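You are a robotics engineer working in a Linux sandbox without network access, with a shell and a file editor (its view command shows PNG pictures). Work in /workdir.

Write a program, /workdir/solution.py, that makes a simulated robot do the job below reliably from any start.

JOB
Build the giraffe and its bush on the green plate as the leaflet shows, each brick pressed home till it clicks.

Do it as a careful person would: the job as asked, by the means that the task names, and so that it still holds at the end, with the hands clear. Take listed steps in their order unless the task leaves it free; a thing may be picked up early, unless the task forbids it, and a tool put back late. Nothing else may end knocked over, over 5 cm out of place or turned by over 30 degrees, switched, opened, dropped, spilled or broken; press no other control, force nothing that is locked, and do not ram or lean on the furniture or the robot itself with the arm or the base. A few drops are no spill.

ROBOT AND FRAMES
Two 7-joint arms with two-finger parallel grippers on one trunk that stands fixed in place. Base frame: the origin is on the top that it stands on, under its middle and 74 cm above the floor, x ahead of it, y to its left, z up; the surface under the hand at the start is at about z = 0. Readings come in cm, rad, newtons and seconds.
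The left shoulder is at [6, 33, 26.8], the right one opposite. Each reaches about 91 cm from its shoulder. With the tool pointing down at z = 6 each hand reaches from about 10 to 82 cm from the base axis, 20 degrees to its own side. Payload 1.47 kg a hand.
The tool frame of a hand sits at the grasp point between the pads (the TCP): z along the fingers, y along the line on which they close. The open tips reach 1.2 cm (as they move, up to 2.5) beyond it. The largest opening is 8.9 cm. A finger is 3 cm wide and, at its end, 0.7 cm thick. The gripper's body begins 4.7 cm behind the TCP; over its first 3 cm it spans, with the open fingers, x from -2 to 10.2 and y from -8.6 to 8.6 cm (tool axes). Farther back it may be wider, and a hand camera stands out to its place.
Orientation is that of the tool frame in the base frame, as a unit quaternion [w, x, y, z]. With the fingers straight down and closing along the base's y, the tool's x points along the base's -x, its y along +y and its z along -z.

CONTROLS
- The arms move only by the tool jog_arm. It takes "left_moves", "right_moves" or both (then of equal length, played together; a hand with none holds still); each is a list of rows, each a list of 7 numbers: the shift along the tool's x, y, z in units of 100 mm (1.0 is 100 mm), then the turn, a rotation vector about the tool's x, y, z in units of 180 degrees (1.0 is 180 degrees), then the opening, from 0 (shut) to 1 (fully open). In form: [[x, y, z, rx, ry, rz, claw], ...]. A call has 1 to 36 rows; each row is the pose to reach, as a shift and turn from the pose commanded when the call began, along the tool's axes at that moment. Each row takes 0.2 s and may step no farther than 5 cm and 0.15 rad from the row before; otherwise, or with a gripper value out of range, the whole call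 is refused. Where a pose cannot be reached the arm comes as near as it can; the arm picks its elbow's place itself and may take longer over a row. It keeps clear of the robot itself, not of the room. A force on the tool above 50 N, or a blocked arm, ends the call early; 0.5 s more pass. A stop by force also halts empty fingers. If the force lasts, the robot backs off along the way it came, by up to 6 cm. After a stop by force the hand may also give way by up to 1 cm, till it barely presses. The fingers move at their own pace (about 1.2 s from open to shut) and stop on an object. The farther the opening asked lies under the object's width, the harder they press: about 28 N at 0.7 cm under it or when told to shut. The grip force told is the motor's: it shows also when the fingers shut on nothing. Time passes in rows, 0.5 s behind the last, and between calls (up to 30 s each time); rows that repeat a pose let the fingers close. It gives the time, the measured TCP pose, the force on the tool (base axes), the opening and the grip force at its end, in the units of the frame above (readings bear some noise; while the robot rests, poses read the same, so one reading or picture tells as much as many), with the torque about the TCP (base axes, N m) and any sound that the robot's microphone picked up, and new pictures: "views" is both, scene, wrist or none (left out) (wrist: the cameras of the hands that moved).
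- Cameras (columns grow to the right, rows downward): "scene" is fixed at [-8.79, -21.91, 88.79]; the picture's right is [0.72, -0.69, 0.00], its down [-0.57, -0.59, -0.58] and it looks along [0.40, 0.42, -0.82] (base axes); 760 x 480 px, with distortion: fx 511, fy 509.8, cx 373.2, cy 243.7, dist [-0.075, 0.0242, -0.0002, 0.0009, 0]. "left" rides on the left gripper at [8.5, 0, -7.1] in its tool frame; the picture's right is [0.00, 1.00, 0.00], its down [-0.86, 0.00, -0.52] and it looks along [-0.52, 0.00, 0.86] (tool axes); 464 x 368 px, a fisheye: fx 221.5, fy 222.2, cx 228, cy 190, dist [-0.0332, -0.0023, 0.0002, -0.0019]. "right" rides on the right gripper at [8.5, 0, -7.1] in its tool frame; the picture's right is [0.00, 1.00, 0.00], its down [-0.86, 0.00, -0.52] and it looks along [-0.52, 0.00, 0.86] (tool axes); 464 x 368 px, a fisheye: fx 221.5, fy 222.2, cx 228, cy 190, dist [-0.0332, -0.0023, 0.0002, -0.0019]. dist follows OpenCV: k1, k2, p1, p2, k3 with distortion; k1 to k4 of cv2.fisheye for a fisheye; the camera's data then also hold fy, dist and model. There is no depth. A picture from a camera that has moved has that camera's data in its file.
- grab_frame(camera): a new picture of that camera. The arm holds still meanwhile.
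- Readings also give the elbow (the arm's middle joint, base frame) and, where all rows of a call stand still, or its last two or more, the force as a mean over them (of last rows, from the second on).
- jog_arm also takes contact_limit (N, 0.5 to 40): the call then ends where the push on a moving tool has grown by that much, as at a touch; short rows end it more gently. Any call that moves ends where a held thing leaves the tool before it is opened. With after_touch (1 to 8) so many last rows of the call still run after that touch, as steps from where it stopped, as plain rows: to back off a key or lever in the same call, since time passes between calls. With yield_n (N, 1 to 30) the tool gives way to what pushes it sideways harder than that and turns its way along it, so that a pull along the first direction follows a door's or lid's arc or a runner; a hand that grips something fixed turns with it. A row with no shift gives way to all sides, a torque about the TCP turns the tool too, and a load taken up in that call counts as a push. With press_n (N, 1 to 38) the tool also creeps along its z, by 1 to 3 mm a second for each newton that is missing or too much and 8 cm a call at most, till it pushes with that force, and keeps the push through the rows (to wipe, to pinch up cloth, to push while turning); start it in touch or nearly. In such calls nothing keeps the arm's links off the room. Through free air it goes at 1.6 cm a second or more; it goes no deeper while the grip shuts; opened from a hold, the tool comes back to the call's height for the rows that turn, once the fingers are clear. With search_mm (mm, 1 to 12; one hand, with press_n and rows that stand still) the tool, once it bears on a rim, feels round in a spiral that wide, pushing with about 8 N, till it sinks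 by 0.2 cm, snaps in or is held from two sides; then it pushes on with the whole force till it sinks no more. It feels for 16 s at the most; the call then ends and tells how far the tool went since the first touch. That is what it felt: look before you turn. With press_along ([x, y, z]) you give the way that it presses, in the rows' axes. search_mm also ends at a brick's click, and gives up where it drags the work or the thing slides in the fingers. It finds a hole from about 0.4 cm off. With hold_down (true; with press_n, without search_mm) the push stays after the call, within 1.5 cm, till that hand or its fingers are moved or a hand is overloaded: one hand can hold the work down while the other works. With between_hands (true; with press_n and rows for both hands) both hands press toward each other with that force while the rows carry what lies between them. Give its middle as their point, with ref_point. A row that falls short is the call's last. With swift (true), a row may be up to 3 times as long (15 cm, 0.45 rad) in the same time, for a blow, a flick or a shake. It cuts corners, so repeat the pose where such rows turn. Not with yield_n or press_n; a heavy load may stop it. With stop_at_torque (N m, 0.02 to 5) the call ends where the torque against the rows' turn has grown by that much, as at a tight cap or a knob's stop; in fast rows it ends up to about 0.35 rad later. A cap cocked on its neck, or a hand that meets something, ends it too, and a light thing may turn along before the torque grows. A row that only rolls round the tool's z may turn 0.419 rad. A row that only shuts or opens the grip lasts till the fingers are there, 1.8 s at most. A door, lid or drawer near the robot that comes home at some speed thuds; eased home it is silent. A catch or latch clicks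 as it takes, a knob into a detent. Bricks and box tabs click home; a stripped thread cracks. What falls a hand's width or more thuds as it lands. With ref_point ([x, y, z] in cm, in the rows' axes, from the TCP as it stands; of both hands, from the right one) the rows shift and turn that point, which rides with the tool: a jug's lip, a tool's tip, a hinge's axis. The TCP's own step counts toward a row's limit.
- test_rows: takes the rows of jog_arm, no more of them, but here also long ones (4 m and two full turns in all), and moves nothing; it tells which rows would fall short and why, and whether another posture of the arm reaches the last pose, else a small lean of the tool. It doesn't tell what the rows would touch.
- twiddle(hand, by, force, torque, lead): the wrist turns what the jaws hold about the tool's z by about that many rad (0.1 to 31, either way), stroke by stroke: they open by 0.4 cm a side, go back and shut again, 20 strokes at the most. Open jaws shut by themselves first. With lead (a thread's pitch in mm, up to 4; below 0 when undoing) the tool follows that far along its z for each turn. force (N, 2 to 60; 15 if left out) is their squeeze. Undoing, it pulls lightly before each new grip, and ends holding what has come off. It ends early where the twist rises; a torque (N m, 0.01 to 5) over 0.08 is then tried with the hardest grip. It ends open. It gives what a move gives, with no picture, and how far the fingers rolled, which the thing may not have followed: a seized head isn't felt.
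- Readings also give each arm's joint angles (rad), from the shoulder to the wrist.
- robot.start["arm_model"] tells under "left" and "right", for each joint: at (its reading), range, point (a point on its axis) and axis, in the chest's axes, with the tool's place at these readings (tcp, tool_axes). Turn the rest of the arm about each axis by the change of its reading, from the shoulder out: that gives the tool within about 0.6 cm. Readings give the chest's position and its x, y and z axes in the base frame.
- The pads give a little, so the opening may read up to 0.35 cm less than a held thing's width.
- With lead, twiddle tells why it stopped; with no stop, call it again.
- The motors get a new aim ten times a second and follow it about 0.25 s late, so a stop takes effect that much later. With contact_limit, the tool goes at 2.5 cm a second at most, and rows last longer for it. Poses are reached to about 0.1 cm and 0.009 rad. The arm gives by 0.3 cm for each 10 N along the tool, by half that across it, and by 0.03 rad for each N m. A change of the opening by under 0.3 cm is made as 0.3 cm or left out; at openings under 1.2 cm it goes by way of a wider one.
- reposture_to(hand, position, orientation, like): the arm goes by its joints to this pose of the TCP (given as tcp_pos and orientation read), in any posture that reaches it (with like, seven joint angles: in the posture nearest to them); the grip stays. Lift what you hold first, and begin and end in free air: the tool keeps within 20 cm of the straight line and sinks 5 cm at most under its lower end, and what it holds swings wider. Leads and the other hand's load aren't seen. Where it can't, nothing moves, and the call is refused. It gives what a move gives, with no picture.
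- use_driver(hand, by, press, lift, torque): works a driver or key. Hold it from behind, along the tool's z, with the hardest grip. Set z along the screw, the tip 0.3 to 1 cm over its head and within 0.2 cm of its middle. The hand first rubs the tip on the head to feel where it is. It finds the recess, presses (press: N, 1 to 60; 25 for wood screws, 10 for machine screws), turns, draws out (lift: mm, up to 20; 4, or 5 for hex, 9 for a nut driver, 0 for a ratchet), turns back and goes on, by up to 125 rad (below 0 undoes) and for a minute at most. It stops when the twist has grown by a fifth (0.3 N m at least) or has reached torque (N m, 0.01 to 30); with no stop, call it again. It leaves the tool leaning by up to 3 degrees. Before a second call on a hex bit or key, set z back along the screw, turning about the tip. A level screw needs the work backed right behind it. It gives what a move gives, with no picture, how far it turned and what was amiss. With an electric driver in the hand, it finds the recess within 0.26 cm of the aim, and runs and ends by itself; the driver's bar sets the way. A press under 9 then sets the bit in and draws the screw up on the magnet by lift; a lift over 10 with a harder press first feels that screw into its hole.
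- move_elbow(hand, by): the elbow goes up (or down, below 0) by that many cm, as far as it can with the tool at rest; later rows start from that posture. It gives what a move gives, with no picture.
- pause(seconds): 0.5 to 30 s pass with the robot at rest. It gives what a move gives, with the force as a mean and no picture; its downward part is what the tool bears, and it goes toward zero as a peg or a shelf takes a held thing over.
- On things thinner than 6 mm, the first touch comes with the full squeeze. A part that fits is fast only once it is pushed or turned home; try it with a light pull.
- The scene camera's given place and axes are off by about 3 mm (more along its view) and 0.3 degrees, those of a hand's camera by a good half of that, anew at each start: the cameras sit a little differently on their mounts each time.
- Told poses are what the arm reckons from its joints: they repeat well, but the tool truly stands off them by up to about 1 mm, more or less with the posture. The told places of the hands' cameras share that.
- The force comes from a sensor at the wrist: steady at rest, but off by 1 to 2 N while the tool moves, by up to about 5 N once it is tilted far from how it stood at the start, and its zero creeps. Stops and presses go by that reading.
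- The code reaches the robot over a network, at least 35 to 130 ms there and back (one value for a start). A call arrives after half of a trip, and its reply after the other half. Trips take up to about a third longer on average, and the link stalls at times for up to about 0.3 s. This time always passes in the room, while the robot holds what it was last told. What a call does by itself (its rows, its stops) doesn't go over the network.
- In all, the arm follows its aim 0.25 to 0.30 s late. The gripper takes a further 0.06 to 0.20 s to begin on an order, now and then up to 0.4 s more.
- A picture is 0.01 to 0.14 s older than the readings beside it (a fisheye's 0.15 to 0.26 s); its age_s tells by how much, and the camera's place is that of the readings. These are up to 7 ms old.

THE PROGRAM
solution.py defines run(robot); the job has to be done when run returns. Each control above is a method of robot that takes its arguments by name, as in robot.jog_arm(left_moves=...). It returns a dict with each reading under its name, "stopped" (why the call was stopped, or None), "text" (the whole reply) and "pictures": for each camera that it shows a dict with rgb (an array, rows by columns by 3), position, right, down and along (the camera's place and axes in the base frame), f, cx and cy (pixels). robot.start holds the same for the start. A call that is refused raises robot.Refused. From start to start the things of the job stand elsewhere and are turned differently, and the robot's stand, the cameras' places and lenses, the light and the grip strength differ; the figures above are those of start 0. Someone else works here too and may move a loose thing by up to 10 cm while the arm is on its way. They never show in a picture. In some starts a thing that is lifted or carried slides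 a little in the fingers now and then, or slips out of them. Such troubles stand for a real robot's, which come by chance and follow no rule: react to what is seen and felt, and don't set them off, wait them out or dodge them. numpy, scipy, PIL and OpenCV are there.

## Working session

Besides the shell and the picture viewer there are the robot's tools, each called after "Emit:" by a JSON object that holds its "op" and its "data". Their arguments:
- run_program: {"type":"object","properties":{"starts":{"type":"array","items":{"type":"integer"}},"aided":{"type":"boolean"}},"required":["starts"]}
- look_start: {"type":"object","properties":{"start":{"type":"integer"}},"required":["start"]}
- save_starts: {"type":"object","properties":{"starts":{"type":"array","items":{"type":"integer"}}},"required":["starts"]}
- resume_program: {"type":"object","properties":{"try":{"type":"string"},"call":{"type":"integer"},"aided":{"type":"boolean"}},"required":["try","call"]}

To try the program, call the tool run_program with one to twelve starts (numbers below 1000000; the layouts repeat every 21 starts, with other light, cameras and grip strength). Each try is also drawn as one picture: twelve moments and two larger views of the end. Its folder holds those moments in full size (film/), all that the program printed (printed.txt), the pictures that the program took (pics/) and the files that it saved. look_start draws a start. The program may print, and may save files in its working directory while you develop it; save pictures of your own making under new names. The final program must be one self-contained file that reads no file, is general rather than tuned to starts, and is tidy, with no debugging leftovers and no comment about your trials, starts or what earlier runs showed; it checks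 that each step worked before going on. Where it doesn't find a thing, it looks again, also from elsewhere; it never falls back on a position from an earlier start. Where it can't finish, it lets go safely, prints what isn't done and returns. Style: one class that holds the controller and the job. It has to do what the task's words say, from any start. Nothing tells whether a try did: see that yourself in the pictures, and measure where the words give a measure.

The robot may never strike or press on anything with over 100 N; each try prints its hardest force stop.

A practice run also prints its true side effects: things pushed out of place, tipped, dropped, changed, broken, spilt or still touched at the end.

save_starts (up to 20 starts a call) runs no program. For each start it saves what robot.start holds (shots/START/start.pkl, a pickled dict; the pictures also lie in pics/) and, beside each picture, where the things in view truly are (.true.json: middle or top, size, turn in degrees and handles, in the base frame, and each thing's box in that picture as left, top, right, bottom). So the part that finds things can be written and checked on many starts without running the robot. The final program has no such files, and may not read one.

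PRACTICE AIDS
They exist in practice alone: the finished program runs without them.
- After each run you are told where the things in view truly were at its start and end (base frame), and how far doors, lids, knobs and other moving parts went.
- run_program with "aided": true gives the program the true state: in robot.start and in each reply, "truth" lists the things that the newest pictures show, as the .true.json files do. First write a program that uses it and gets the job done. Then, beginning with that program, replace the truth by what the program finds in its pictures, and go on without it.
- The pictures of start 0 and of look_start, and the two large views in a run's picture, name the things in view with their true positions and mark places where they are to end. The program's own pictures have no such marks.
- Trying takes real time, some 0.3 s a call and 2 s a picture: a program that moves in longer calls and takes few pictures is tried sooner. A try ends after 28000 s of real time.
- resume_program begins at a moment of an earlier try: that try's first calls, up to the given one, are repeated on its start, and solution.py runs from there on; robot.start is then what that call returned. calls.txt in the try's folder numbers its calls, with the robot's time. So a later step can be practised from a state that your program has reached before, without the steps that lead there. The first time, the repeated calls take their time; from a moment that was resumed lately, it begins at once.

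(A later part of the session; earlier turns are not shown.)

```bash
cd /workdir && cat src/40_motion.py
```

```text
    # ------------------------------------------------------------------ moving

    def tool(self, hand=None):
        return self.told_tool(self.reply, hand or self.hand)

    def attitude(self, heading, pitch=0.0, roll=0.0):
        """Fingers down and the camera's side toward heading; pitch swings the fingers that way, roll to the left."""
        return self.pose(turn=Rotation.from_euler("ZYX", [heading, -pitch, np.pi + roll]).as_rotvec())

    def stance(self, hand, pose):
        """A tool pose as seen from its shoulder: radius, bearing, height, twist of the wrist, pitch, roll."""
        x, y, z = pose[:3, 3] - SHOULDERS[hand]
        bearing = np.arctan2(y, x)
        return np.array([np.hypot(x, y), bearing, z, self.wrap(self.yaw(pose) - bearing),
                         np.arcsin(np.clip(pose[2, 0], -1, 1)), np.arctan2(-pose[2, 1], -pose[2, 2])])

    def stance_pose(self, hand, radius, bearing, height, twist=0.0, pitch=0.0, roll=0.0):
        place = SHOULDERS[hand] + [radius * np.cos(bearing), radius * np.sin(bearing), height]
        return self.pose(place) @ self.attitude(bearing + twist, pitch, roll)

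    def present_stance(self, hand):
        """The hand's stance, with the twist counted the way round that the wrist has turned."""
        stance, wrist = self.stance(hand, self.tool(hand)), SIDES[hand] * self.reply[hand + "_joint angles"][6]
        stance[3] = wrist + self.wrap(stance[3] - wrist)
        return stance

    def sweep(self, hand, stances):
        """Poses, a row apart, that lead through these stances."""
        poses = []
        for a, b in zip(stances, stances[1:]):
            radius, bearing, height, twist, *lean = b - a
            count = int(np.ceil(max(np.linalg.norm([radius, height, bearing * max(a[0], b[0])]) / 3.5,
                                    np.linalg.norm([bearing + twist, *lean]) / 0.125) - 0.02))
            poses += [self.stance_pose(hand, *a + (b - a) * step / count) for step in range(1, count + 1)]
        return poses or [self.stance_pose(hand, *stances[-1])]

    def straight(self, start, goal, step=2.0):
        """Poses, a row apart, along a straight way."""
        shift, turn = self.between(start, goal)
        count = int(max(np.linalg.norm(shift) / step, np.linalg.norm(turn) / 0.1)) + 1
        return [start @ self.pose(shift * row / count, turn * row / count) for row in range(1, count + 1)]

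    def rows(self, hand, poses):
        claw = min(1.0, self.gaps[hand] / FULL_GAP)
        return {hand + "_moves": [[*map(float, np.r_[shift / 10, turn / np.pi]), float(claw)]
                                  for shift, turn in (self.between(self.aims[hand], pose) for pose in poses)]}

    def jog(self, hand, poses, **options):
        """One call that moves through poses, in touch with something or not."""
        self.reply = self.robot.jog_arm(**self.rows(hand, poses), **options)
        self.aims[hand] = self.tool(hand) if self.reply["stopped"] else poses[-1]
        self.clicks += self.reply["text"].count("click")
        self.check_hold()

    def move(self, hand, poses, picture=False, **options):
        """Moves through free air and checks that the hand got there."""
        poses = list(poses) + [poses[-1]] * 2 * picture
        for first in range(0, len(poses), 36):
            part = poses[first:first + 36]
            if picture and first + 36 >= len(poses):
                options["views"] = "wrist"
            self.jog(hand, part, **options)
            shift, turn = self.between(part[-1], self.tool(hand))
            share = 0.25 if np.linalg.norm(shift) < 0.3 and np.linalg.norm(turn) < 0.02 else 1.0
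            self.aims[hand] = part[-1] @ self.pose(share * shift, share * turn)
            if self.reply["stopped"] or np.linalg.norm(shift) > 0.7 or np.linalg.norm(turn) > 0.06:
                raise RuntimeError(f"the {hand} hand did not get through: {self.reply['stopped'] or 'out of reach'}")

    def load(self):
        """The force on the working hand, less what it read in free air."""
        return self.reply[self.hand + "_force"] - self.rest

    def go(self, goal, step=2.0, **options):
        """Moves the working hand straight to goal."""
        self.move(self.hand, self.straight(self.aims[self.hand], goal, step), **options)

    def check_hold(self):
        lost = self.reply[self.hand + "_finger_gap"] < 0.9 or "left the tool" in (self.reply["stopped"] or "")
        if self.held and lost:
            self.held = None
            raise RuntimeError("the brick has slipped out of the fingers")

    def set_gap(self, gap):
        self.gaps[self.hand] = gap
        self.jog(self.hand, [self.aims[self.hand]] * 2)
        return self.reply[self.hand + "_finger_gap"]

    def view(self, hand):
        """What the hand's camera shows now."""
        if hand not in self.reply.get("pictures", {}):
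            self.reply = {**self.reply, **self.robot.grab_frame(camera=hand)}
        return self.make_view(self.reply, hand)

    def obstacles(self, but=None, steps=None):
        """Points on all that a hand has to keep clear of, with the model as it is or after so many steps (-1: none)."""
        things = self.standing(steps) + [(brick.shape, brick.pose) for brick in self.bricks if brick is not but]
        points = [self.furniture] + [self.carry(pose, shape.skin) for shape, pose in things]
        for foot, radius in ((SHOULDERS["left"], 7.7), (SHOULDERS["right"], 7.7), (np.zeros(3), 6.0)):
            points += [self.ring(foot + [0, 0, z], radius, 48 if z < 6 else 24)[:, :3] for z in range(1, 30, 2)]
        if self.leaflet is not None:
            ridge = [LEAFLET_RIDGE, 0, LEAFLET_HEIGHT]
            profile = np.vstack([np.linspace([-0.5, 0, 0], ridge, 20), np.linspace(ridge, [LEAFLET_DEPTH, 0, 0], 12)])
            across = np.linspace([0, -LEAFLET_WIDTH / 2 - 0.5, 0], [0, LEAFLET_WIDTH / 2 + 0.5, 0], 22)
            points.append(self.carry(self.leaflet, (profile[:, None] + across).reshape(-1, 3)))
        return np.vstack(points)

    def hand_boxes(self, gap, load=None):
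        """The gripper's boxes, its body with a margin, and a box round the brick that it carries."""
        boxes = self.gripper_boxes(gap)
        boxes[8:] += [[-0.4] * 3, [0.4] * 3]
        if load is not None:
            corners = self.carry(load.pose, load.shape.corners)
            boxes = np.vstack([boxes, [[corners.min(0), corners.max(0)]]])
        return boxes

    def clearance(self, poses, boxes, points):
        """How near the hand comes, at any of these poses, to the points or the table."""
        least, corners = 3.0, self.box_corners(boxes).reshape(-1, 3)
        low, high = corners.min(0) - least, corners.max(0) + least
        for pose in poses:
            local = self.within(pose, points)
            local = local[((local > low) & (local < high)).all(1)][:, None]
            apart = np.linalg.norm(np.maximum(np.maximum(boxes[:, 0] - local, local - boxes[:, 1]), 0), axis=2)
            least = min(apart.min(initial=least), self.carry(pose, corners)[:, 2].min())
            if least <= 0:
                break
        return least

    def reaches(self, hand, poses):
        """Whether the arm can follow these poses from where it is."""
        return "fall short" not in self.robot.test_rows(**self.rows(hand, poses))["text"]

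    def lowered(self, hand, way, boxes, points):
        """The same way, but low wherever there is ample room, so that a load has not far to fall."""
        start, first, last, end = way
        stances = np.linspace(first, last, len(self.sweep(hand, [first, last])) + 1)
        for stance in stances:
            pose = self.stance_pose(hand, *stance)
            room = min(2.5, self.clearance([pose], boxes, points) - 0.4)
            for drop in np.arange(1.5, stance[2] - min(start[2], end[2]) + 0.5, 1.5):
                if self.clearance([self.pose([0, 0, -drop]) @ pose], boxes, points) < room:
                    break
                stance[2] = pose[2, 3] - drop
        stances[:, 2] = ndimage.maximum_filter1d([start[2], *stances[:, 2], end[2]], 3)[1:-1]
        return [start, *stances, end]

    def ways(self, hand, goal, inner, outer):
        """Stances that lead to goal and swing round the shoulder between two radii, the lowest way first."""
        start, end = self.present_stance(hand), self.stance(hand, goal)
        shift, turn = map(np.linalg.norm, self.between(self.tool(hand), goal))
        if shift < 3 and turn < 0.7:
            yield [start, end]
        lowest = max(start[2], end[2])
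        if np.linalg.norm(self.tool(hand)[:2, 3] - goal[:2, 3]) > 8:
            lowest = max(lowest, max(place[2, 3] + shape.top for shape, place in self.model()) + 4.5)
        for height in np.r_[np.arange(lowest, 33, 3.5), PARK_HEIGHT]:
            first, last = (np.array([np.clip(radius, inner, outer), bearing, height, twist, 0, 0])
                           for radius, bearing, _, twist, *_ in (start, end))
            yield [start, first, last, end]
            leaning = np.r_[first[:4], start[4:]]
            if abs(start[4]) > 0.1 and all(self.strain(hand, pose) < 9 for pose in self.sweep(hand, [leaning, last])):
                yield [start, leaning, last, end]

    def route(self, hand, goal, inner, outer, low):
        """Poses along the first of those ways that is free, lowered if low; None if there is none."""
        points = self.obstacles()
        boxes = self.hand_boxes(max(self.gaps[hand], self.reply[hand + "_finger_gap"]), self.held)
        at_start, at_goal = (self.clearance([pose], boxes, points) for pose in (self.tool(hand), goal))
        margin = np.clip(min(at_start, at_goal) - 0.2, 0.05, 1.5)

        def is_free(way):
            return self.clearance(self.sweep(hand, way), boxes, points) >= margin

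        way = next(filter(is_free, self.ways(hand, goal, inner, outer)), None) if at_goal > 0 else None
        if way and low and len(way) > 2:
            way = next(filter(is_free, [self.lowered(hand, way, boxes, points)]), way)
        return way and self.sweep(hand, way)[:-1] + [goal]

    def follow(self, hand, poses, then=(), picture=True):
        """Follows a way stretch by stretch, with the elbow kept up; False where the arm would fall short."""
        stops = [*range(len(poses) - 6, 0, -14)][::-1] + [len(poses)]
        for first, last in zip([0] + stops, stops):
            if abs(self.reply[hand + "_joint angles"][2]) > 0.3:
                self.reply = self.robot.move_elbow(hand=hand, by=30)
                self.check_hold()
            final = last == len(poses)
            if not self.reaches(hand, poses[first:last] + list(then) * final):
                return False
            self.move(hand, poses[first:last], picture and final)
        return True

    def unwind(self, hand):
        """Where the wrist has flipped over, rises and goes back to the usual posture."""
        joints, tool = self.reply[hand + "_joint angles"], self.tool(hand)
        if joints[5] < 0 and abs(joints[4]) > np.pi / 2:
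            self.jog(hand, self.straight(tool, self.pose([0, 0, PARK_HEIGHT - tool[2, 3]]) @ tool, 3.0))
            bearing = np.clip(self.stance(hand, tool)[1], -1.45, 1.45)
            goal = self.stance_pose(hand, 32, bearing, PARK_HEIGHT)
            self.reply = self.robot.reposture_to(
                hand=hand, position=goal[:3, 3].tolist(), like=[-SIDES[hand] * float(bearing), 0, 0, 2, 0, 1.2, 0],
                orientation=np.roll(Rotation.from_matrix(goal[:3, :3]).as_quat(), 1).tolist())
            self.aims[hand] = self.tool(hand)
            self.check_hold()

    def travel(self, hand, goal, then=(), picture=True):
        """Takes a hand to goal; False if it finds no way there, or could not go on from there to then."""
        self.use(hand)
        self.unwind(hand)
        for (inner, outer), low in product(((24, 58), (18, 66), (34, 34)), (True, False) if self.held else [False]):
            way = self.route(hand, goal, inner, outer, low)
            if way and self.follow(hand, way, then, picture):
                return True
            if way and not low and inner == 24 and np.linalg.norm(self.between(self.tool(hand), goal)[0]) < 22:
                break
        return False

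    def hover(self, hand, pose, height, picture=True):
        """Takes a hand over a pose that it is to go down to; notes the pose if it is beyond reach."""
        arrived = self.travel(hand, self.raised(pose, height), [pose], picture)
        if not arrived:
            self.failed.append((hand, pose))
        return arrived

    def parking(self, hand):
        return self.stance_pose(hand, 42, 1.45 * SIDES[hand], PARK_HEIGHT)

    def park(self):
        if not self.travel(self.hand, self.parking(self.hand), picture=False):
            raise RuntimeError(f"the {self.hand} hand finds no way aside")

    def use(self, hand):
        """Makes this the hand at work, with the other one out of its way."""
        if hand != self.hand:
            self.park()
        self.hand = hand
```

```bash
cd /workdir && cat src/50_plan.py
```

```text
    # ---------------------------------------------------------------- planning

    def grasp_pose(self, brick, heading, pitch=0.0, shift=0.0, low=0.62):
        """The tool pose with the pads on a brick, shifted along heading, their lowest corner that far over its foot."""
        frame = self.pose(turn=[0, 0, heading])
        points = self.within(frame, self.carry(brick.pose, brick.shape.outline))
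        least, most = points.min(0), points.max(0)
        height = max(least[2], most[2] - 3.9) + low + 0.7 * np.cos(pitch) + PAD * abs(np.sin(pitch))
        middle = self.carry(frame, [(least[0] + most[0]) / 2 + shift, (least[1] + most[1]) / 2, height])
        return self.pose(middle) @ self.attitude(heading, pitch) @ self.pose([0, 0, 0.7 - self.reach(brick.shape)])

    def reach(self, shape):
        """How far the finger tips reach beyond the TCP with such a brick between them."""
        return self.tip(2 * shape.half.min())

    def bites(self, shape, hold):
        """Whether both pads meet a brick, held like that, where it is widest."""
        own = self.carry(hold, shape.skin)
        on_pad = (np.abs(own[:, 0]) < 1.2) & (own[:, 2] < self.reach(shape) - 0.3)
        slack = 0.3 if shape.kind.form == "box" or shape is not shape.kind and shape.kind.form == "slope" else 0.06
        return on_pad.sum() > 3 and np.ptp(own[on_pad, 1]) > np.ptp(own[:, 1]) - slack

    def landing(self, shape, hold):
        """How to set down a brick that is held like that.

        Gives the fingers' pitch, how far the brick is then from being on its feet, and how far it
        has to drop. A brick that would only tip back is set down as it lay.
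        """
        ups = np.vstack([shape.ups, [0, 0, 1]]) @ hold[:3, :3].T
        pitches = np.clip(np.arctan2(ups[:, 0], -ups[:, 2]), *PITCH_RANGE)
        leans = np.arccos(np.minimum(1, ups[:, 0] * np.sin(pitches) - ups[:, 2] * np.cos(pitches)))
        leans += np.r_[6.0 * (leans[:-1] > 0.95 * np.arctan(shape.kind.half[0])), 4.0]
        pitch = pitches[leans.argmin()]
        foot = (self.carry(hold, shape.outline) @ [np.sin(pitch), 0, -np.cos(pitch)]).min()
        return pitch, leans.min(), max(0.0, foot + self.reach(shape) * np.cos(pitch) + PAD * abs(np.sin(pitch)) + 0.15)

    def square_headings(self, brick, rough=False):
        """The headings at which the pads lie flat on a brick's sides; rough: those that serve just to move it."""
        shape = brick.shape
        count = 24 if shape.name == "1x1 round" and not rough else max(2, shape.twins)
        if rough and (shape is not shape.kind or shape.form != "slope"):
            count = 12 if shape.form == "round" else 4
        return self.yaw(brick.pose) + np.arange(count) * 2 * np.pi / count

    def strain(self, hand, pose):
        """What a pose costs the arm; infinite where it is plainly out of reach or would flip the wrist."""
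        _, bearing, _, twist = self.stance(hand, pose)[:4]
        wrist, other = self.carry(pose, [0, 0, -27])[:2], SHOULDERS[hand][:2] * [1, -1]
        reach, outward = np.linalg.norm(wrist - SHOULDERS[hand][:2]), pose[:2, 2] @ [np.cos(bearing), np.sin(bearing)]
        across = min(np.linalg.norm(pose[:2, 3] - other), np.linalg.norm(wrist - other))
        if abs(twist) > MAX_TWIST or abs(bearing) > 1.75 or not 19 < reach < 67 or across < 19 or outward > 0.4:
            return np.inf
        for which, failed in self.failed:
            apart = np.abs(pose - failed)
            if which == hand and apart[:3, 3].max() < 0.8 and apart[:3, :3].max() < 0.14:
                return np.inf
        return (0.6 * abs(twist) + 8 * max(0, abs(twist) - 2.5) + 1.5 * max(0, 22.5 - reach) + 0.4 * max(0, reach - 52)
                + 0.5 * max(0, 26 - across) + 1.5 * max(0, 8 - np.linalg.norm(wrist)) + 70 * max(0, outward - 0.26))

    def effort(self, hand, pose):
        """What it costs to bring a hand to a pose."""
        if hand != self.hand:
            return 22.0
        start, end = self.present_stance(hand), self.stance(hand, pose)
        apart = np.hypot(*(self.tool()[:2, 3] - pose[:2, 3]))
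        return 0.05 * apart + 0.6 * abs(end[3] - start[3]) + 3 * (apart > 3 or abs(end[3] - start[3]) > 0.3)

    def grasp(self, hand, brick, pose, points, cost=0.0):
        """The grasp of a brick from that tool pose, with its cost; None if the hand has no room for it."""
        cost += self.strain(hand, pose)
        if cost == np.inf or self.clearance([pose], self.hand_boxes(2 * brick.shape.half.min()), points) < 0.1:
            return None
        hold = np.linalg.inv(pose) @ brick.pose
        own = self.carry(hold, brick.shape.skin)
        span = 2 * np.abs(own[np.abs(own[:, 0]) < 2.2, 1]).max()
        for slack, tightness in ((1.5, 0), (1.0, 1), (0.6, 3)):
            way, gap = [pose, self.raised(pose, 1.5), self.raised(pose, 4)], span + slack
            room = self.clearance(way, self.hand_boxes(gap), points) if gap < FULL_GAP else 0
            if room > 0.15:
                cost += tightness + self.effort(hand, pose) + 6 * max(0, 0.6 - room)
                return Record(hand=hand, brick=brick, pose=pose, hold=hold, gap=gap, cost=cost, seat=None, slide=None)
        return None

    def support(self, slot):
        """The middle of the studs that bear a slot's brick, on the plate."""
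        studs = np.vstack([self.carry(place, shape.studs) for shape, place in self.model()])
        local = self.within(slot.place, studs)
        return studs[(np.abs(local[:, :2]) < slot.shape.half).all(1) & (np.abs(local[:, 2]) < 1)].mean(0)

    def seats(self, hand, slot, hold):
        """The costs and tool poses that bring a brick held like that into a slot, the best first."""
        shut, opened = (self.hand_boxes(2 * slot.shape.half[1] + slack) for slack in (0, 0.7))
        seats, points, support = [], self.obstacles(), self.carry(self.plate, self.support(slot))
        for twin in range(slot.shape.twins):
            place = self.spun(slot.place, twin * 2 * np.pi / slot.shape.twins)
            seat = self.plate @ place @ np.linalg.inv(hold)
            cost = self.strain(hand, seat) + 3 * np.hypot(*(seat[:3, 3] - support)[:2])
            if cost == np.inf or slot.shape.name == "1x1 round" and self.clearance([seat], shut, points) < 0.15:
                continue
            if self.clearance([self.raised(seat, z) for z in (0.3, 2, PLACE_HOVER)], opened, points) > 0.2:
                turn = abs(self.stance(hand, seat)[3] - self.present_stance(hand)[3])
                seats.append(Record(cost=cost + 0.3 * turn, tool=seat, place=place))
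        return sorted(seats, key=lambda seat: seat.cost)

    def direct_grasps(self, slot, bricks):
        """The grasps from which a brick can go straight into the slot."""
        shifts = (0, -0.8, 0.8) if slot.shape.name in ("1x1 round", "2x3") else [0]
        for hand, brick in product(SIDES, [brick for brick in bricks if brick.shape is slot.shape]):
            points = self.obstacles(but=brick)
            for heading, shift in product(self.square_headings(brick), shifts):
                grasp = self.grasp(hand, brick, self.grasp_pose(brick, heading, shift=shift), points)
                if grasp and len(brick.shape.studs) == 1:
                    grasp.hold = self.spun(grasp.hold, heading - self.yaw(brick.pose))
                for seat in self.seats(hand, slot, grasp.hold) if grasp else []:
                    yield Record(**{**vars(grasp), "cost": grasp.cost + seat.cost, "seat": seat.tool})

    def leaning_poses(self, brick, heading):
        """Costs and tool poses, the best first, in which the pads hold a brick from that heading."""
        shape, found = brick.shape, []
        for (pitch, shift), low in product(LEANS, [0.3] if shape is shape.kind else [0.2, 0.7, 1.2]):
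            pose = self.grasp_pose(brick, heading, pitch, shift, low if pitch or shape is not shape.kind else 0.62)
            hold = np.linalg.inv(pose) @ brick.pose
            if self.bites(shape, hold):
                _, lean, drop = self.landing(shape, hold)
                found.append((5 * abs(pitch) + 1.5 * abs(shift) + (16 * lean + 5 * drop) / shape.kind.half[1], pose))
        return sorted(found, key=lambda entry: entry[0])

    def rough_grasps(self, bricks, steps=None):
        """The grasps, also leaning or askew, that serve to set a brick down somewhere handier."""
        for brick, hand in product(bricks, sorted(SIDES, key=lambda hand: hand != self.hand)):
            radius, bearing = self.stance(hand, brick.pose)[:2]
            if radius > 72:
                continue
            square = self.square_headings(brick, rough=True)
            turnable = brick.shape is brick.shape.kind or brick.shape.name == "1x1 round"
            askew, points = [bearing + twist for twist in ASKEW if turnable], self.obstacles(brick, steps)
            for heading in [*square, *askew]:
                off = 0 if brick.shape.form == "round" else min(self.wrap(heading - square), key=abs)
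                grasps = (self.grasp(hand, brick, pose, points, 16 + cost + 9 * abs(off) + 10 * (abs(off) > 0.65))
                          for cost, pose in (self.leaning_poses(brick, heading) if abs(off) < 0.8 else []))
                for grasp in islice(filter(None, grasps), 3):
                    grasp.hold = self.spun(grasp.hold, off)
                    yield grasp

    def room(self, shape, pose, points):
        """The level distance from a shape's footprint to the nearest of these points that is near the table."""
        local = self.within(pose, points[points[:, 2] < 3.5])
        return np.linalg.norm(np.maximum(np.abs(local[:, :2]) - shape.half, 0), axis=1).min()

    def inland(self, place):
        """How far a place lies within those where things were found, so that there is table."""
        return cv2.pointPolygonTest(cv2.convexHull(np.float32(self.table)), tuple(map(float, place[:2])), True)

    def drags(self, spots, slide, points, beyond):
        """The ways, the handiest first, to put the shut finger tips on one of these spots and slide it.

        The hand has to clear points at the start, and beyond at the end.
        """
        boxes, found = self.hand_boxes(0.0), []
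        offsets = np.linalg.norm(spots - spots.mean(0), axis=1) / (1 + np.ptp(spots[:, :2], axis=0).max())
        for hand, (twist, pitch, roll) in product(SIDES, DRAG_LEANS):
            edge = self.pose([1.4 * np.sign(pitch), -0.7 * np.sign(roll), -self.tip(0)])
            lean = self.attitude(self.stance(hand, self.pose(spots.mean(0)))[1] + twist, pitch, roll) @ edge
            for spot, offset in zip(spots, offsets):
                pose = self.pose(spot) @ lean
                cost = max(self.strain(hand, pose), self.strain(hand, slide @ pose)) + 22 * (hand != self.hand)
                if cost < np.inf:
                    found.append(Record(hand=hand, pose=pose, gap=0.0, seat=None, slide=slide,
                                        cost=cost + 4 * abs(pitch) + 4 * abs(roll) + 3 * offset))
        for drag in sorted(found, key=lambda drag: drag.cost):
            if (self.clearance([self.raised(drag.pose, 0.5)], boxes, points) > 0.2
                    and self.clearance([self.raised(slide @ drag.pose, 0.5)], boxes, beyond) > 0.2):
                yield drag

    def ease(self, shape, pose, points):
        """How handy a place is for taking a brick: with room round it, away from the arms' feet and from the model."""
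        return (min(self.room(shape, pose, points), 2.0) + min(17, *(self.stance(hand, pose)[0] for hand in SIDES))
                + 0.02 * len(self.built) * min(24, np.hypot(*(pose - self.plate)[:2, 3])))

    def brick_drags(self, bricks):
        """For each brick, the best way to slide it over free table to where it is easier to take."""
        for brick in (brick for brick in bricks if self.carry(brick.pose, brick.shape.outline)[:, 2].min() < 0.3):
            shape, points, slides = brick.shape, self.obstacles(but=brick), []
            rolls = shape.form != shape.kind.form
            for length, angle in product((3, 4.5, 6, 7.5, 9), np.arange(24) * np.pi / 12):
                shift = length * np.array([np.cos(angle), np.sin(angle), 0])
                way = [self.pose(share * shift) @ brick.pose for share in (0.4, 0.7, 1)]
                if (self.inland(way[-1][:3, 3]) > -2 and self.is_on_table(way[-1])
                        and not (rolls and abs(np.sin(angle - self.yaw(brick.pose))) > 0.4)
                        and all(self.room(shape, pose, points) > 0.1 for pose in way)):
                    slides.append((self.ease(shape, way[-1], points) - 0.15 * length, self.pose(shift)))
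            spots = [shape.studs.mean(0), *shape.studs] if shape is shape.kind else [[0, 0, shape.top]]
            for ease, slide in sorted(slides, key=lambda entry: -entry[0])[:12]:
                if ease > self.ease(shape, brick.pose, points) + 0.5:
                    drag = next(self.drags(self.carry(brick.pose, spots), slide, points, points), None)
                    if drag:
                        yield Record(**vars(drag), brick=brick)
                        break

    def plan_move(self, bricks):
        """The best way to move one of these bricks somewhere handier or, failing that, one of their neighbours."""
        def is_near(other):
            points = self.carry(self.flat(other.pose), other.shape.skin)
            return any(self.room(brick.shape, brick.pose, points) < 3.5 for brick in bricks)

        neighbours = [other for other in self.bricks if all(other is not brick for brick in bricks) and is_near(other)]
        for moves in (self.rough_grasps(bricks), self.brick_drags(bricks), self.rough_grasps(neighbours)):
            move = min(moves, default=None, key=lambda move: move.cost)
            if move:
                return move
        return None

    def plan_grasp(self, slot, bricks, detours):
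        """How to get one of these bricks: directly, or by way of a better place."""
        direct = min(self.direct_grasps(slot, bricks), default=None, key=lambda grasp: grasp.cost)
        if direct is None:
            return self.plan_move(bricks)
        rough = self.rough_grasps(bricks) if direct.cost > 16 + 10 * detours else []
        return min(direct, *rough, direct, key=lambda grasp: grasp.cost + 10 * detours * (grasp.seat is None))

    def free_spots(self):
        """Tool poses that set the held brick down with room round it, the handiest first."""
        points, shape = self.obstacles(steps=len(self.slots)), self.held.shape
        size, spots = np.linalg.norm(shape.kind.half) + 1.5 * (shape is not shape.kind), []
        for place in product(np.arange(8, 50, 1.5), np.arange(-60, 60, 1.5)):
            inland = self.inland(place)
            if inland > -1:
                apart = np.linalg.norm(points[:, :2] - place, axis=1) - size
                room = (apart - np.clip(points[:, 2] - 2, 0, 6)).min()
                radius = min(np.linalg.norm(place - shoulder[:2]) for shoulder in SHOULDERS.values())
                if room > 0.5 and radius > 21:
                    spots.append((0.06 * np.linalg.norm(place - self.tool()[:2, 3]) + 2 * max(0, 3 - room)
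                                  + 0.5 * max(0, 25 - radius) + 0.15 * max(0, 5 - inland), place))
        pitch, _, drop = self.landing(shape, self.held.pose)
        boxes = self.hand_boxes(self.reply[self.hand + "_finger_gap"] + 1.5)
        for (_, place), twist in product(sorted(spots)[:80], (0, 0.8, -0.8, 1.6, -1.6, 2.3, -2.3)):
            tool = self.attitude(self.stance(self.hand, self.pose([*place, 0]))[1] + twist, pitch)
            outline = self.carry(tool @ self.held.pose, shape.outline)
            tool[:3, 3] = [*place - outline[:, :2].mean(0), 0.05 + drop - outline[:, 2].min()]
            if self.strain(self.hand, tool) < 6 and self.clearance([self.raised(tool, 0.4)], boxes, points) > 0.4:
                yield tool

    def is_handy(self, spot):
        """Whether the held brick, set down from there, can be taken on easily: to its slot, or to be stood up."""
        pose, slot = spot @ self.held.pose, self.slots[len(self.built)]
        brick = Record(shape=self.held.shape, pose=self.flat(pose))
        if brick.shape is slot.shape:
            grasps, limit = self.direct_grasps(slot, [brick]), 10
        elif brick.shape is not brick.shape.kind and pose[2, 2] > 0.9:
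            grasps, limit = self.rough_grasps([brick]), 33
        else:
            return True
        return any(grasp.cost - self.effort(grasp.hand, grasp.pose) < limit for grasp in grasps)
```

```bash
cd /workdir && sed -n 1,300p src/60_job.py
```

```text
    # ----------------------------------------------------------------- looking

    def look(self):
        """Takes in the working hand's picture; gives the model's fit in it, or None."""
        view = self.view(self.hand)
        scene = self.without(view, [(self.held.shape, view.tool @ self.held.pose)] if self.held else [])
        fit = self.find_model(scene)
        if fit and (self.plate is None or self.range(view, fit.pose) < 1.5 * view.eye[2, 3] + 4):
            self.plate = self.flat(fit.pose)
        if not self.held:
            self.note_bricks(scene)
        return fit

    def survey(self):
        """Looks over the whole table with both hands, from elsewhere than last time, and finds all things anew."""
        replies, radius = [], SURVEY_RADII[self.surveys % len(SURVEY_RADII)]
        self.surveys += 1
        for hand in sorted(SIDES, key=lambda hand: SIDES[hand] * self.tool(hand)[1, 3]):
            self.gaps[hand] = FULL_GAP
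            self.unwind(hand)
            stance = self.present_stance(hand)
            for bearing in (-1.0, -0.4, 0.3, 1.0):
                goal = np.array([radius, bearing * SIDES[hand], SURVEY_HEIGHT, 0, 0, 0])
                risen = np.r_[stance[:2], max(stance[2], SURVEY_HEIGHT), stance[3:]]
                self.move(hand, self.sweep(hand, [stance, risen, goal]), picture=True)
                replies.append((hand, self.reply))
                stance = self.present_stance(hand)
            self.move(hand, self.straight(self.tool(hand), self.parking(hand), 3.5))
            if hand not in self.table_tints:
                self.calibrate(hand, [reply for _, reply in replies[-4:]])
        views = [self.make_view(reply, hand) for hand, reply in replies]
        self.bricks, self.visited, self.leaflet = [], [], self.find_leaflet(views)
        fits = [(fit.score - 0.01 * self.range(view, fit.pose), fit.pose)
                for view, fit in zip(views, map(self.find_model, views)) if fit]
        if not fits or self.leaflet is None:
            raise RuntimeError("the plate or the leaflet is not to be seen")
        self.plate = self.flat(max(fits, key=lambda fit: fit[0])[1])
        self.furniture = np.unique(np.vstack([self.furniture, self.find_furniture(views)]), axis=0)
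        if not self.built:
            self.plate = max(self.plate, self.spun(self.plate, np.pi), key=lambda plate: min(
                np.linalg.norm(self.carry(plate, [3.2, 1.6, 0]) - shoulder) for shoulder in SHOULDERS.values()))
        self.hand = min(SIDES, key=lambda hand: np.linalg.norm(self.plate[:3, 3] - SHOULDERS[hand]))
        for view in views:
            self.note_bricks(view)
        places = [brick.pose[:2, 3] for brick in self.bricks if brick.seen > 1]
        corners = [*self.carry(self.plate, self.shapes["plate"].corners),
                   *self.carry(self.leaflet, [[0, side * LEAFLET_WIDTH / 2, 0] for side in (1, -1)])]
        self.table = np.vstack([self.table, *places, np.array(corners)[:, :2]])

    def look_at(self, place, heights):
        """Looks at a place from the first of these heights to which a hand finds a way; gives the model's fit."""
        hands = sorted(SIDES, key=lambda hand: np.linalg.norm(place - SHOULDERS[hand]) - 15 * (hand == self.hand))
        for hand, height, twist in product([self.hand] if self.held else hands, heights, (0, 1.2, -1.2, 2.3, -2.3)):
            radius, bearing = self.stance(hand, self.pose(place))[:2]
            goal = self.stance_pose(hand, np.clip(radius, 22, 62), bearing, min(place[2] + height, 36), twist)
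            if self.strain(hand, goal) < np.inf and self.travel(hand, goal):
                return self.look()
        return None

    def look_for_model(self):
        """Finds the model in the hand's picture or, failing that, from high above."""
        if self.look() is None and self.look_at(self.plate[:3, 3], (SURVEY_HEIGHT,)) is None:
            self.leaflet = None
            raise RuntimeError("the plate is not where it was")

    def search(self, kind):
        """Looks, one look at a time, wherever a missing brick may be: where it fell, round the model, all over."""
        for _ in range(2):
            if kind in self.upset:
                around = self.ring(self.plate[:3, 3], 10, 4)[:, :3]
                for place in [self.upset[kind], *around]:
                    self.look_at(place, (24, 30, 35))
                    yield True
            self.upset.setdefault(kind, self.plate[:3, 3])
            self.survey()
            yield True

    def find_bricks(self, colour, shape, count=1):
        """The loose bricks of a kind, the surest first; while there are too few, looks closer and then farther."""
        search = self.search((colour, shape.name))
        while True:
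            alike = sorted((brick for brick in self.bricks if brick.colour == colour),
                           key=lambda brick: -brick.merit - 9 * brick.trusted)
            doubtful = [brick for brick in alike if (brick.range > 26 or brick.trusted and brick.seen < 2)
                        and all(np.linalg.norm(brick.pose[:3, 3] - place) > 2 for place in self.visited)]
            fitting = [brick for brick in alike if brick.shape.kind is shape
                       and (brick.seen > 1 if brick.trusted else all(brick is not other for other in doubtful))]
            if len(fitting) >= count:
                return fitting
            if (colour, shape.name) in self.upset:
                doubtful = [brick for brick in doubtful if not brick.trusted or brick.seen < 2]
            if doubtful and len(self.visited) < 20:
                brick = min(doubtful, key=lambda brick: brick.merit - (brick.shape.kind is shape))
                self.visited.append(brick.pose[:3, 3])
                self.look_at(brick.pose[:3, 3], (30,) if brick.trusted and brick.seen < 2 else (12, 20, 30))
            elif not next(search, False):
                return fitting

    def fit_held(self, view):
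        """Measures where between the pads the brick sits, and how far it has slid down in them.

        A picture that shows it less well than an earlier one changes nothing, unless it plainly has slid.
        """
        held, fits = self.held, []
        turn = self.pose(-held.pose[:3, 3]) @ held.pose
        spread = [0.2, 0.03, 2e-3, 1e-3, 1e-3, 0.1 if held.shape.name == "2x2 round" else 1e-3]
        for slid in (0,) if held.felt else (0, 0.25, 0.5, 0.75):
            fit = self.fit(view, view.tool @ self.pose(held.pose[:3, 3] + [0, 0, slid]),
                           lambda pose: self.visible_edges(view, pose, [(held.shape, turn)]), spread)
            pose = np.linalg.inv(view.tool) @ fit.pose @ turn
            fits.append((fit.score + 0.06 * (slid == 0) - 0.4 * abs(pose[0, 3] - held.pose[0, 3]), pose))
        score, pose = max(fits, key=lambda fit: fit[0])
        if score > fits[0][0] + 0.17:
            held.score = 0.0
        if score > held.score - 0.1:
            held.score, held.pose = max(score, held.score), pose
        if score < (0.15 if held.score > 0.45 else 0.33) or held.pose[2, 3] > self.reach(held.shape) + LAYER - 0.45:
            raise RuntimeError("the brick has slid in the fingers")

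    # ------------------------------------------------------ taking and placing

    def approach(self, plan):
        """Brings a hand over the move that plan gives, till a picture from near by confirms it; gives it, or None."""
        confirmed = 0
        for _ in range(20):
            move = plan()
            if move is None:
                break
            self.use(move.hand)
            self.gaps[self.hand] = move.gap
            shift, turn = map(np.linalg.norm, self.between(self.tool(), self.raised(move.pose, PICK_HOVER)))
            fresh = move.brick.clock >= self.reply["clock"]
            confirmed += fresh and move.brick.range < NEAR
            if fresh and shift < 2.5 and turn < 0.3:
                return move
            if self.hover(self.hand, move.pose, PICK_HOVER):
                if fresh and confirmed > 2 and shift < 12:
                    return move
                self.look()
                if move.brick.clock < self.reply["clock"] and any(brick is move.brick for brick in self.bricks):
                    self.failed.append((self.hand, move.pose))
                    move.brick.seen = 1
        return None

    def relocate(self, move):
        """Carries or slides a brick to somewhere handier."""
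        if move.slide is None:
            self.take(move)
            self.set_down()
        else:
            self.handled, self.visited = (move.brick.colour, move.brick.shape.name), []
            self.drag(move)
            move.brick.pose = move.slide @ move.brick.pose
            self.forget([move.brick])
            self.upset[self.handled] = move.brick.pose[:3, 3]
            self.look()

    def fetch(self, slot):
        """Gets a brick for the slot into a hand, held so that it can go there."""
        for detours in range(8):
            self.gather()
            move = self.approach(lambda: self.plan_grasp(slot, self.find_bricks(slot.colour, slot.shape), detours))
            if move is None:
                break
            if move.seat is not None:
                self.take(move)
                return
            self.relocate(move)
        self.failed = []
        raise RuntimeError(f"no {slot.colour} {slot.shape.name} brick is to be found or got at")

    def off_their_feet(self, colour, shape):
        """Those of the bricks of a kind that are still needed which do not stand upright on the table."""
        count = sum(slot.colour == colour and slot.shape is shape for slot in self.slots[len(self.built):])
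        return [brick for brick in self.find_bricks(colour, shape, count)[:count] if brick.shape is not shape]

    def gather(self):
        """Finds the bricks that may have fallen and stands them on their feet again."""
        for colour, name in list(self.upset):
            fallen = []

            def plan():
                fallen[:] = self.off_their_feet(colour, self.shapes[name])
                return self.plan_move(fallen)

            for move in islice(iter(lambda: self.approach(plan), None), 8):
                self.relocate(move)
            if not fallen:
                del self.upset[colour, name]
        upset = {colour for colour, _ in self.upset}
        doubted = [brick for brick in self.bricks if not brick.trusted and brick.colour not in upset]
        for brick in doubted:
            brick.trusted, brick.seen, brick.clock = True, 2 if brick.merit > 1.7 else 1, -1
        self.forget([brick for brick in doubted if brick.shape is not brick.shape.kind])

    def hemmed_in(self):
        """The loose bricks that the growing model will put out of reach before their turn comes."""
        for brick in self.bricks:
            turn = max((step for step, slot in enumerate(self.slots)
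                        if slot.colour == brick.colour and slot.shape is brick.shape), default=0)
            near = np.linalg.norm((brick.pose - self.plate)[:3, 3]) < 17
            if near and turn > len(self.built) and brick.trusted and brick.seen > 1:
                if len(list(islice(self.rough_grasps([brick], turn), 5))) < 5:
                    yield brick

    def clear_site(self):
        """Moves such bricks away while there is room to take them."""
        def plan():
            return min(self.rough_grasps(list(self.hemmed_in())), default=None, key=lambda grasp: grasp.cost)

        for move in islice(iter(lambda: self.approach(plan), None), 3):
            self.relocate(move)

    def take(self, grasp):
        """Goes down to a brick, grips it and lifts it."""
        brick, self.handled = grasp.brick, (grasp.brick.colour, grasp.brick.shape.name)
        self.visited = []
        self.failed.append((self.hand, grasp.pose))
        self.go(self.raised(grasp.pose, 2.4), 1.5)
        self.go(grasp.pose, 0.5, contact_limit=8)
        self.forget([brick])
        gap, width = self.set_gap(0), 2 * brick.shape.half.min()
        if gap < width - 0.45 or (gap > width + 0.12 and grasp.seat is not None):
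            self.set_gap(grasp.gap)
            raise RuntimeError("the fingers did not close on the brick's sides")
        hold = np.linalg.inv(self.tool()) @ grasp.pose @ grasp.hold
        if grasp.seat is not None:
            hold = self.pose([hold[0, 3], 0, hold[2, 3]], Rotation.from_matrix(grasp.hold[:3, :3]).as_rotvec())
        self.held = Record(colour=brick.colour, shape=brick.shape, pose=hold, origin=grasp.pose, score=0, felt=False,
                           wandered=False)
        if self.is_caught():
            raise RuntimeError("the brick has caught on the model")
        self.go(self.raised(self.tool(), PICK_HOVER))
        if brick.shape is brick.shape.kind:
            self.failed.pop()

    def let_go(self, gap, rise=PICK_HOVER):
        """Opens the fingers and rises, ending with a picture."""
        self.held = None
        self.set_gap(min(gap, FULL_GAP))
        self.go(self.raised(self.tool(), rise), 1.5, picture=True)

    def set_down(self):
        """Puts the held brick on a free spot or, where that fails or has failed before, back where it was."""
        held, gap, spots = self.held, self.reply[self.hand + "_finger_gap"], list(islice(self.free_spots(), 40))
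        back, held.wandered = [held.origin] * held.wandered, True
        for spot in chain(back, islice(filter(self.is_handy, spots), 6), spots[:12], [held.origin]):
            if self.hover(self.hand, spot, PICK_HOVER, picture=False):
                if spot is held.origin:
                    self.failed.append((self.hand, spot))
                self.go(self.raised(spot, 1.4))
                self.jog(self.hand, self.straight(self.tool(), self.raised(spot, -0.4), 0.15), contact_limit=4)
                pose = self.flat(spot @ held.pose)
                if (held.colour, held.shape.name) in self.upset:
                    self.upset[held.colour, held.shape.name] = pose[:3, 3]
                else:
                    self.bricks.append(Record(colour=held.colour, shape=held.shape, pose=pose, merit=0, seen=2,
                                              trusted=True, range=99, clock=-1))
                self.let_go(gap + 1.5)
                self.look()
                return
        raise RuntimeError("there is no free spot to set the brick down")

    def drag(self, move):
        """Slides a thing over the table, with the shut finger tips pressed on it."""
        self.failed.append((self.hand, move.pose))
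        self.go(self.raised(move.pose, 2.4), 1.5)
        self.go(self.raised(move.pose, 0.5), 0.5, contact_limit=6)
        start, push = self.tool(), DRAG_FORCE + self.reply[self.hand + "_force"][2]
        self.jog(self.hand, [start] * 6 + self.straight(start, move.slide @ start, 0.7),
                 press_n=float(np.clip(push, 2, 12)), press_along=[*map(float, -start[2, :3])])
        self.aims[self.hand] = self.tool()
        self.go(self.raised(self.tool(), 1.5), 0.75)
        self.let_go(4.0, PICK_HOVER - 1.5)

    def aim(self, place):
        """The tool pose that seats the held brick at a place on the plate, from one picture of both."""
        self.fit_held(self.view(self.hand))
        fit = self.look()
        if fit is None:
            return None
        target = self.pose(self.carry(fit.pose, place[:3, 3]), [0, 0, self.yaw(fit.pose @ place)])
        return target @ np.linalg.inv(self.pose(HELD_OFFSET) @ self.held.pose)

    def hover_over(self, slot):
        """Brings the held brick over its slot, wherever the plate is now; gives the place and the seat."""
        for _ in range(5):
            seat = next((seat for seat in self.seats(self.hand, slot, self.held.pose)
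                         if self.hover(self.hand, seat.tool, PLACE_HOVER)), None)
            if seat is None:
                raise RuntimeError("the brick cannot go to its place as it is held")
            tool = self.aim(seat.place)
            if tool is None:
                if self.look_at(self.plate[:3, 3], (SURVEY_HEIGHT,)) is None:
                    self.leaflet = None
                    break
            elif np.linalg.norm(tool[:3, 3] - seat.tool[:3, 3]) < 1.2:
                return seat.place, tool
        raise RuntimeError("the plate is not where it was")
```

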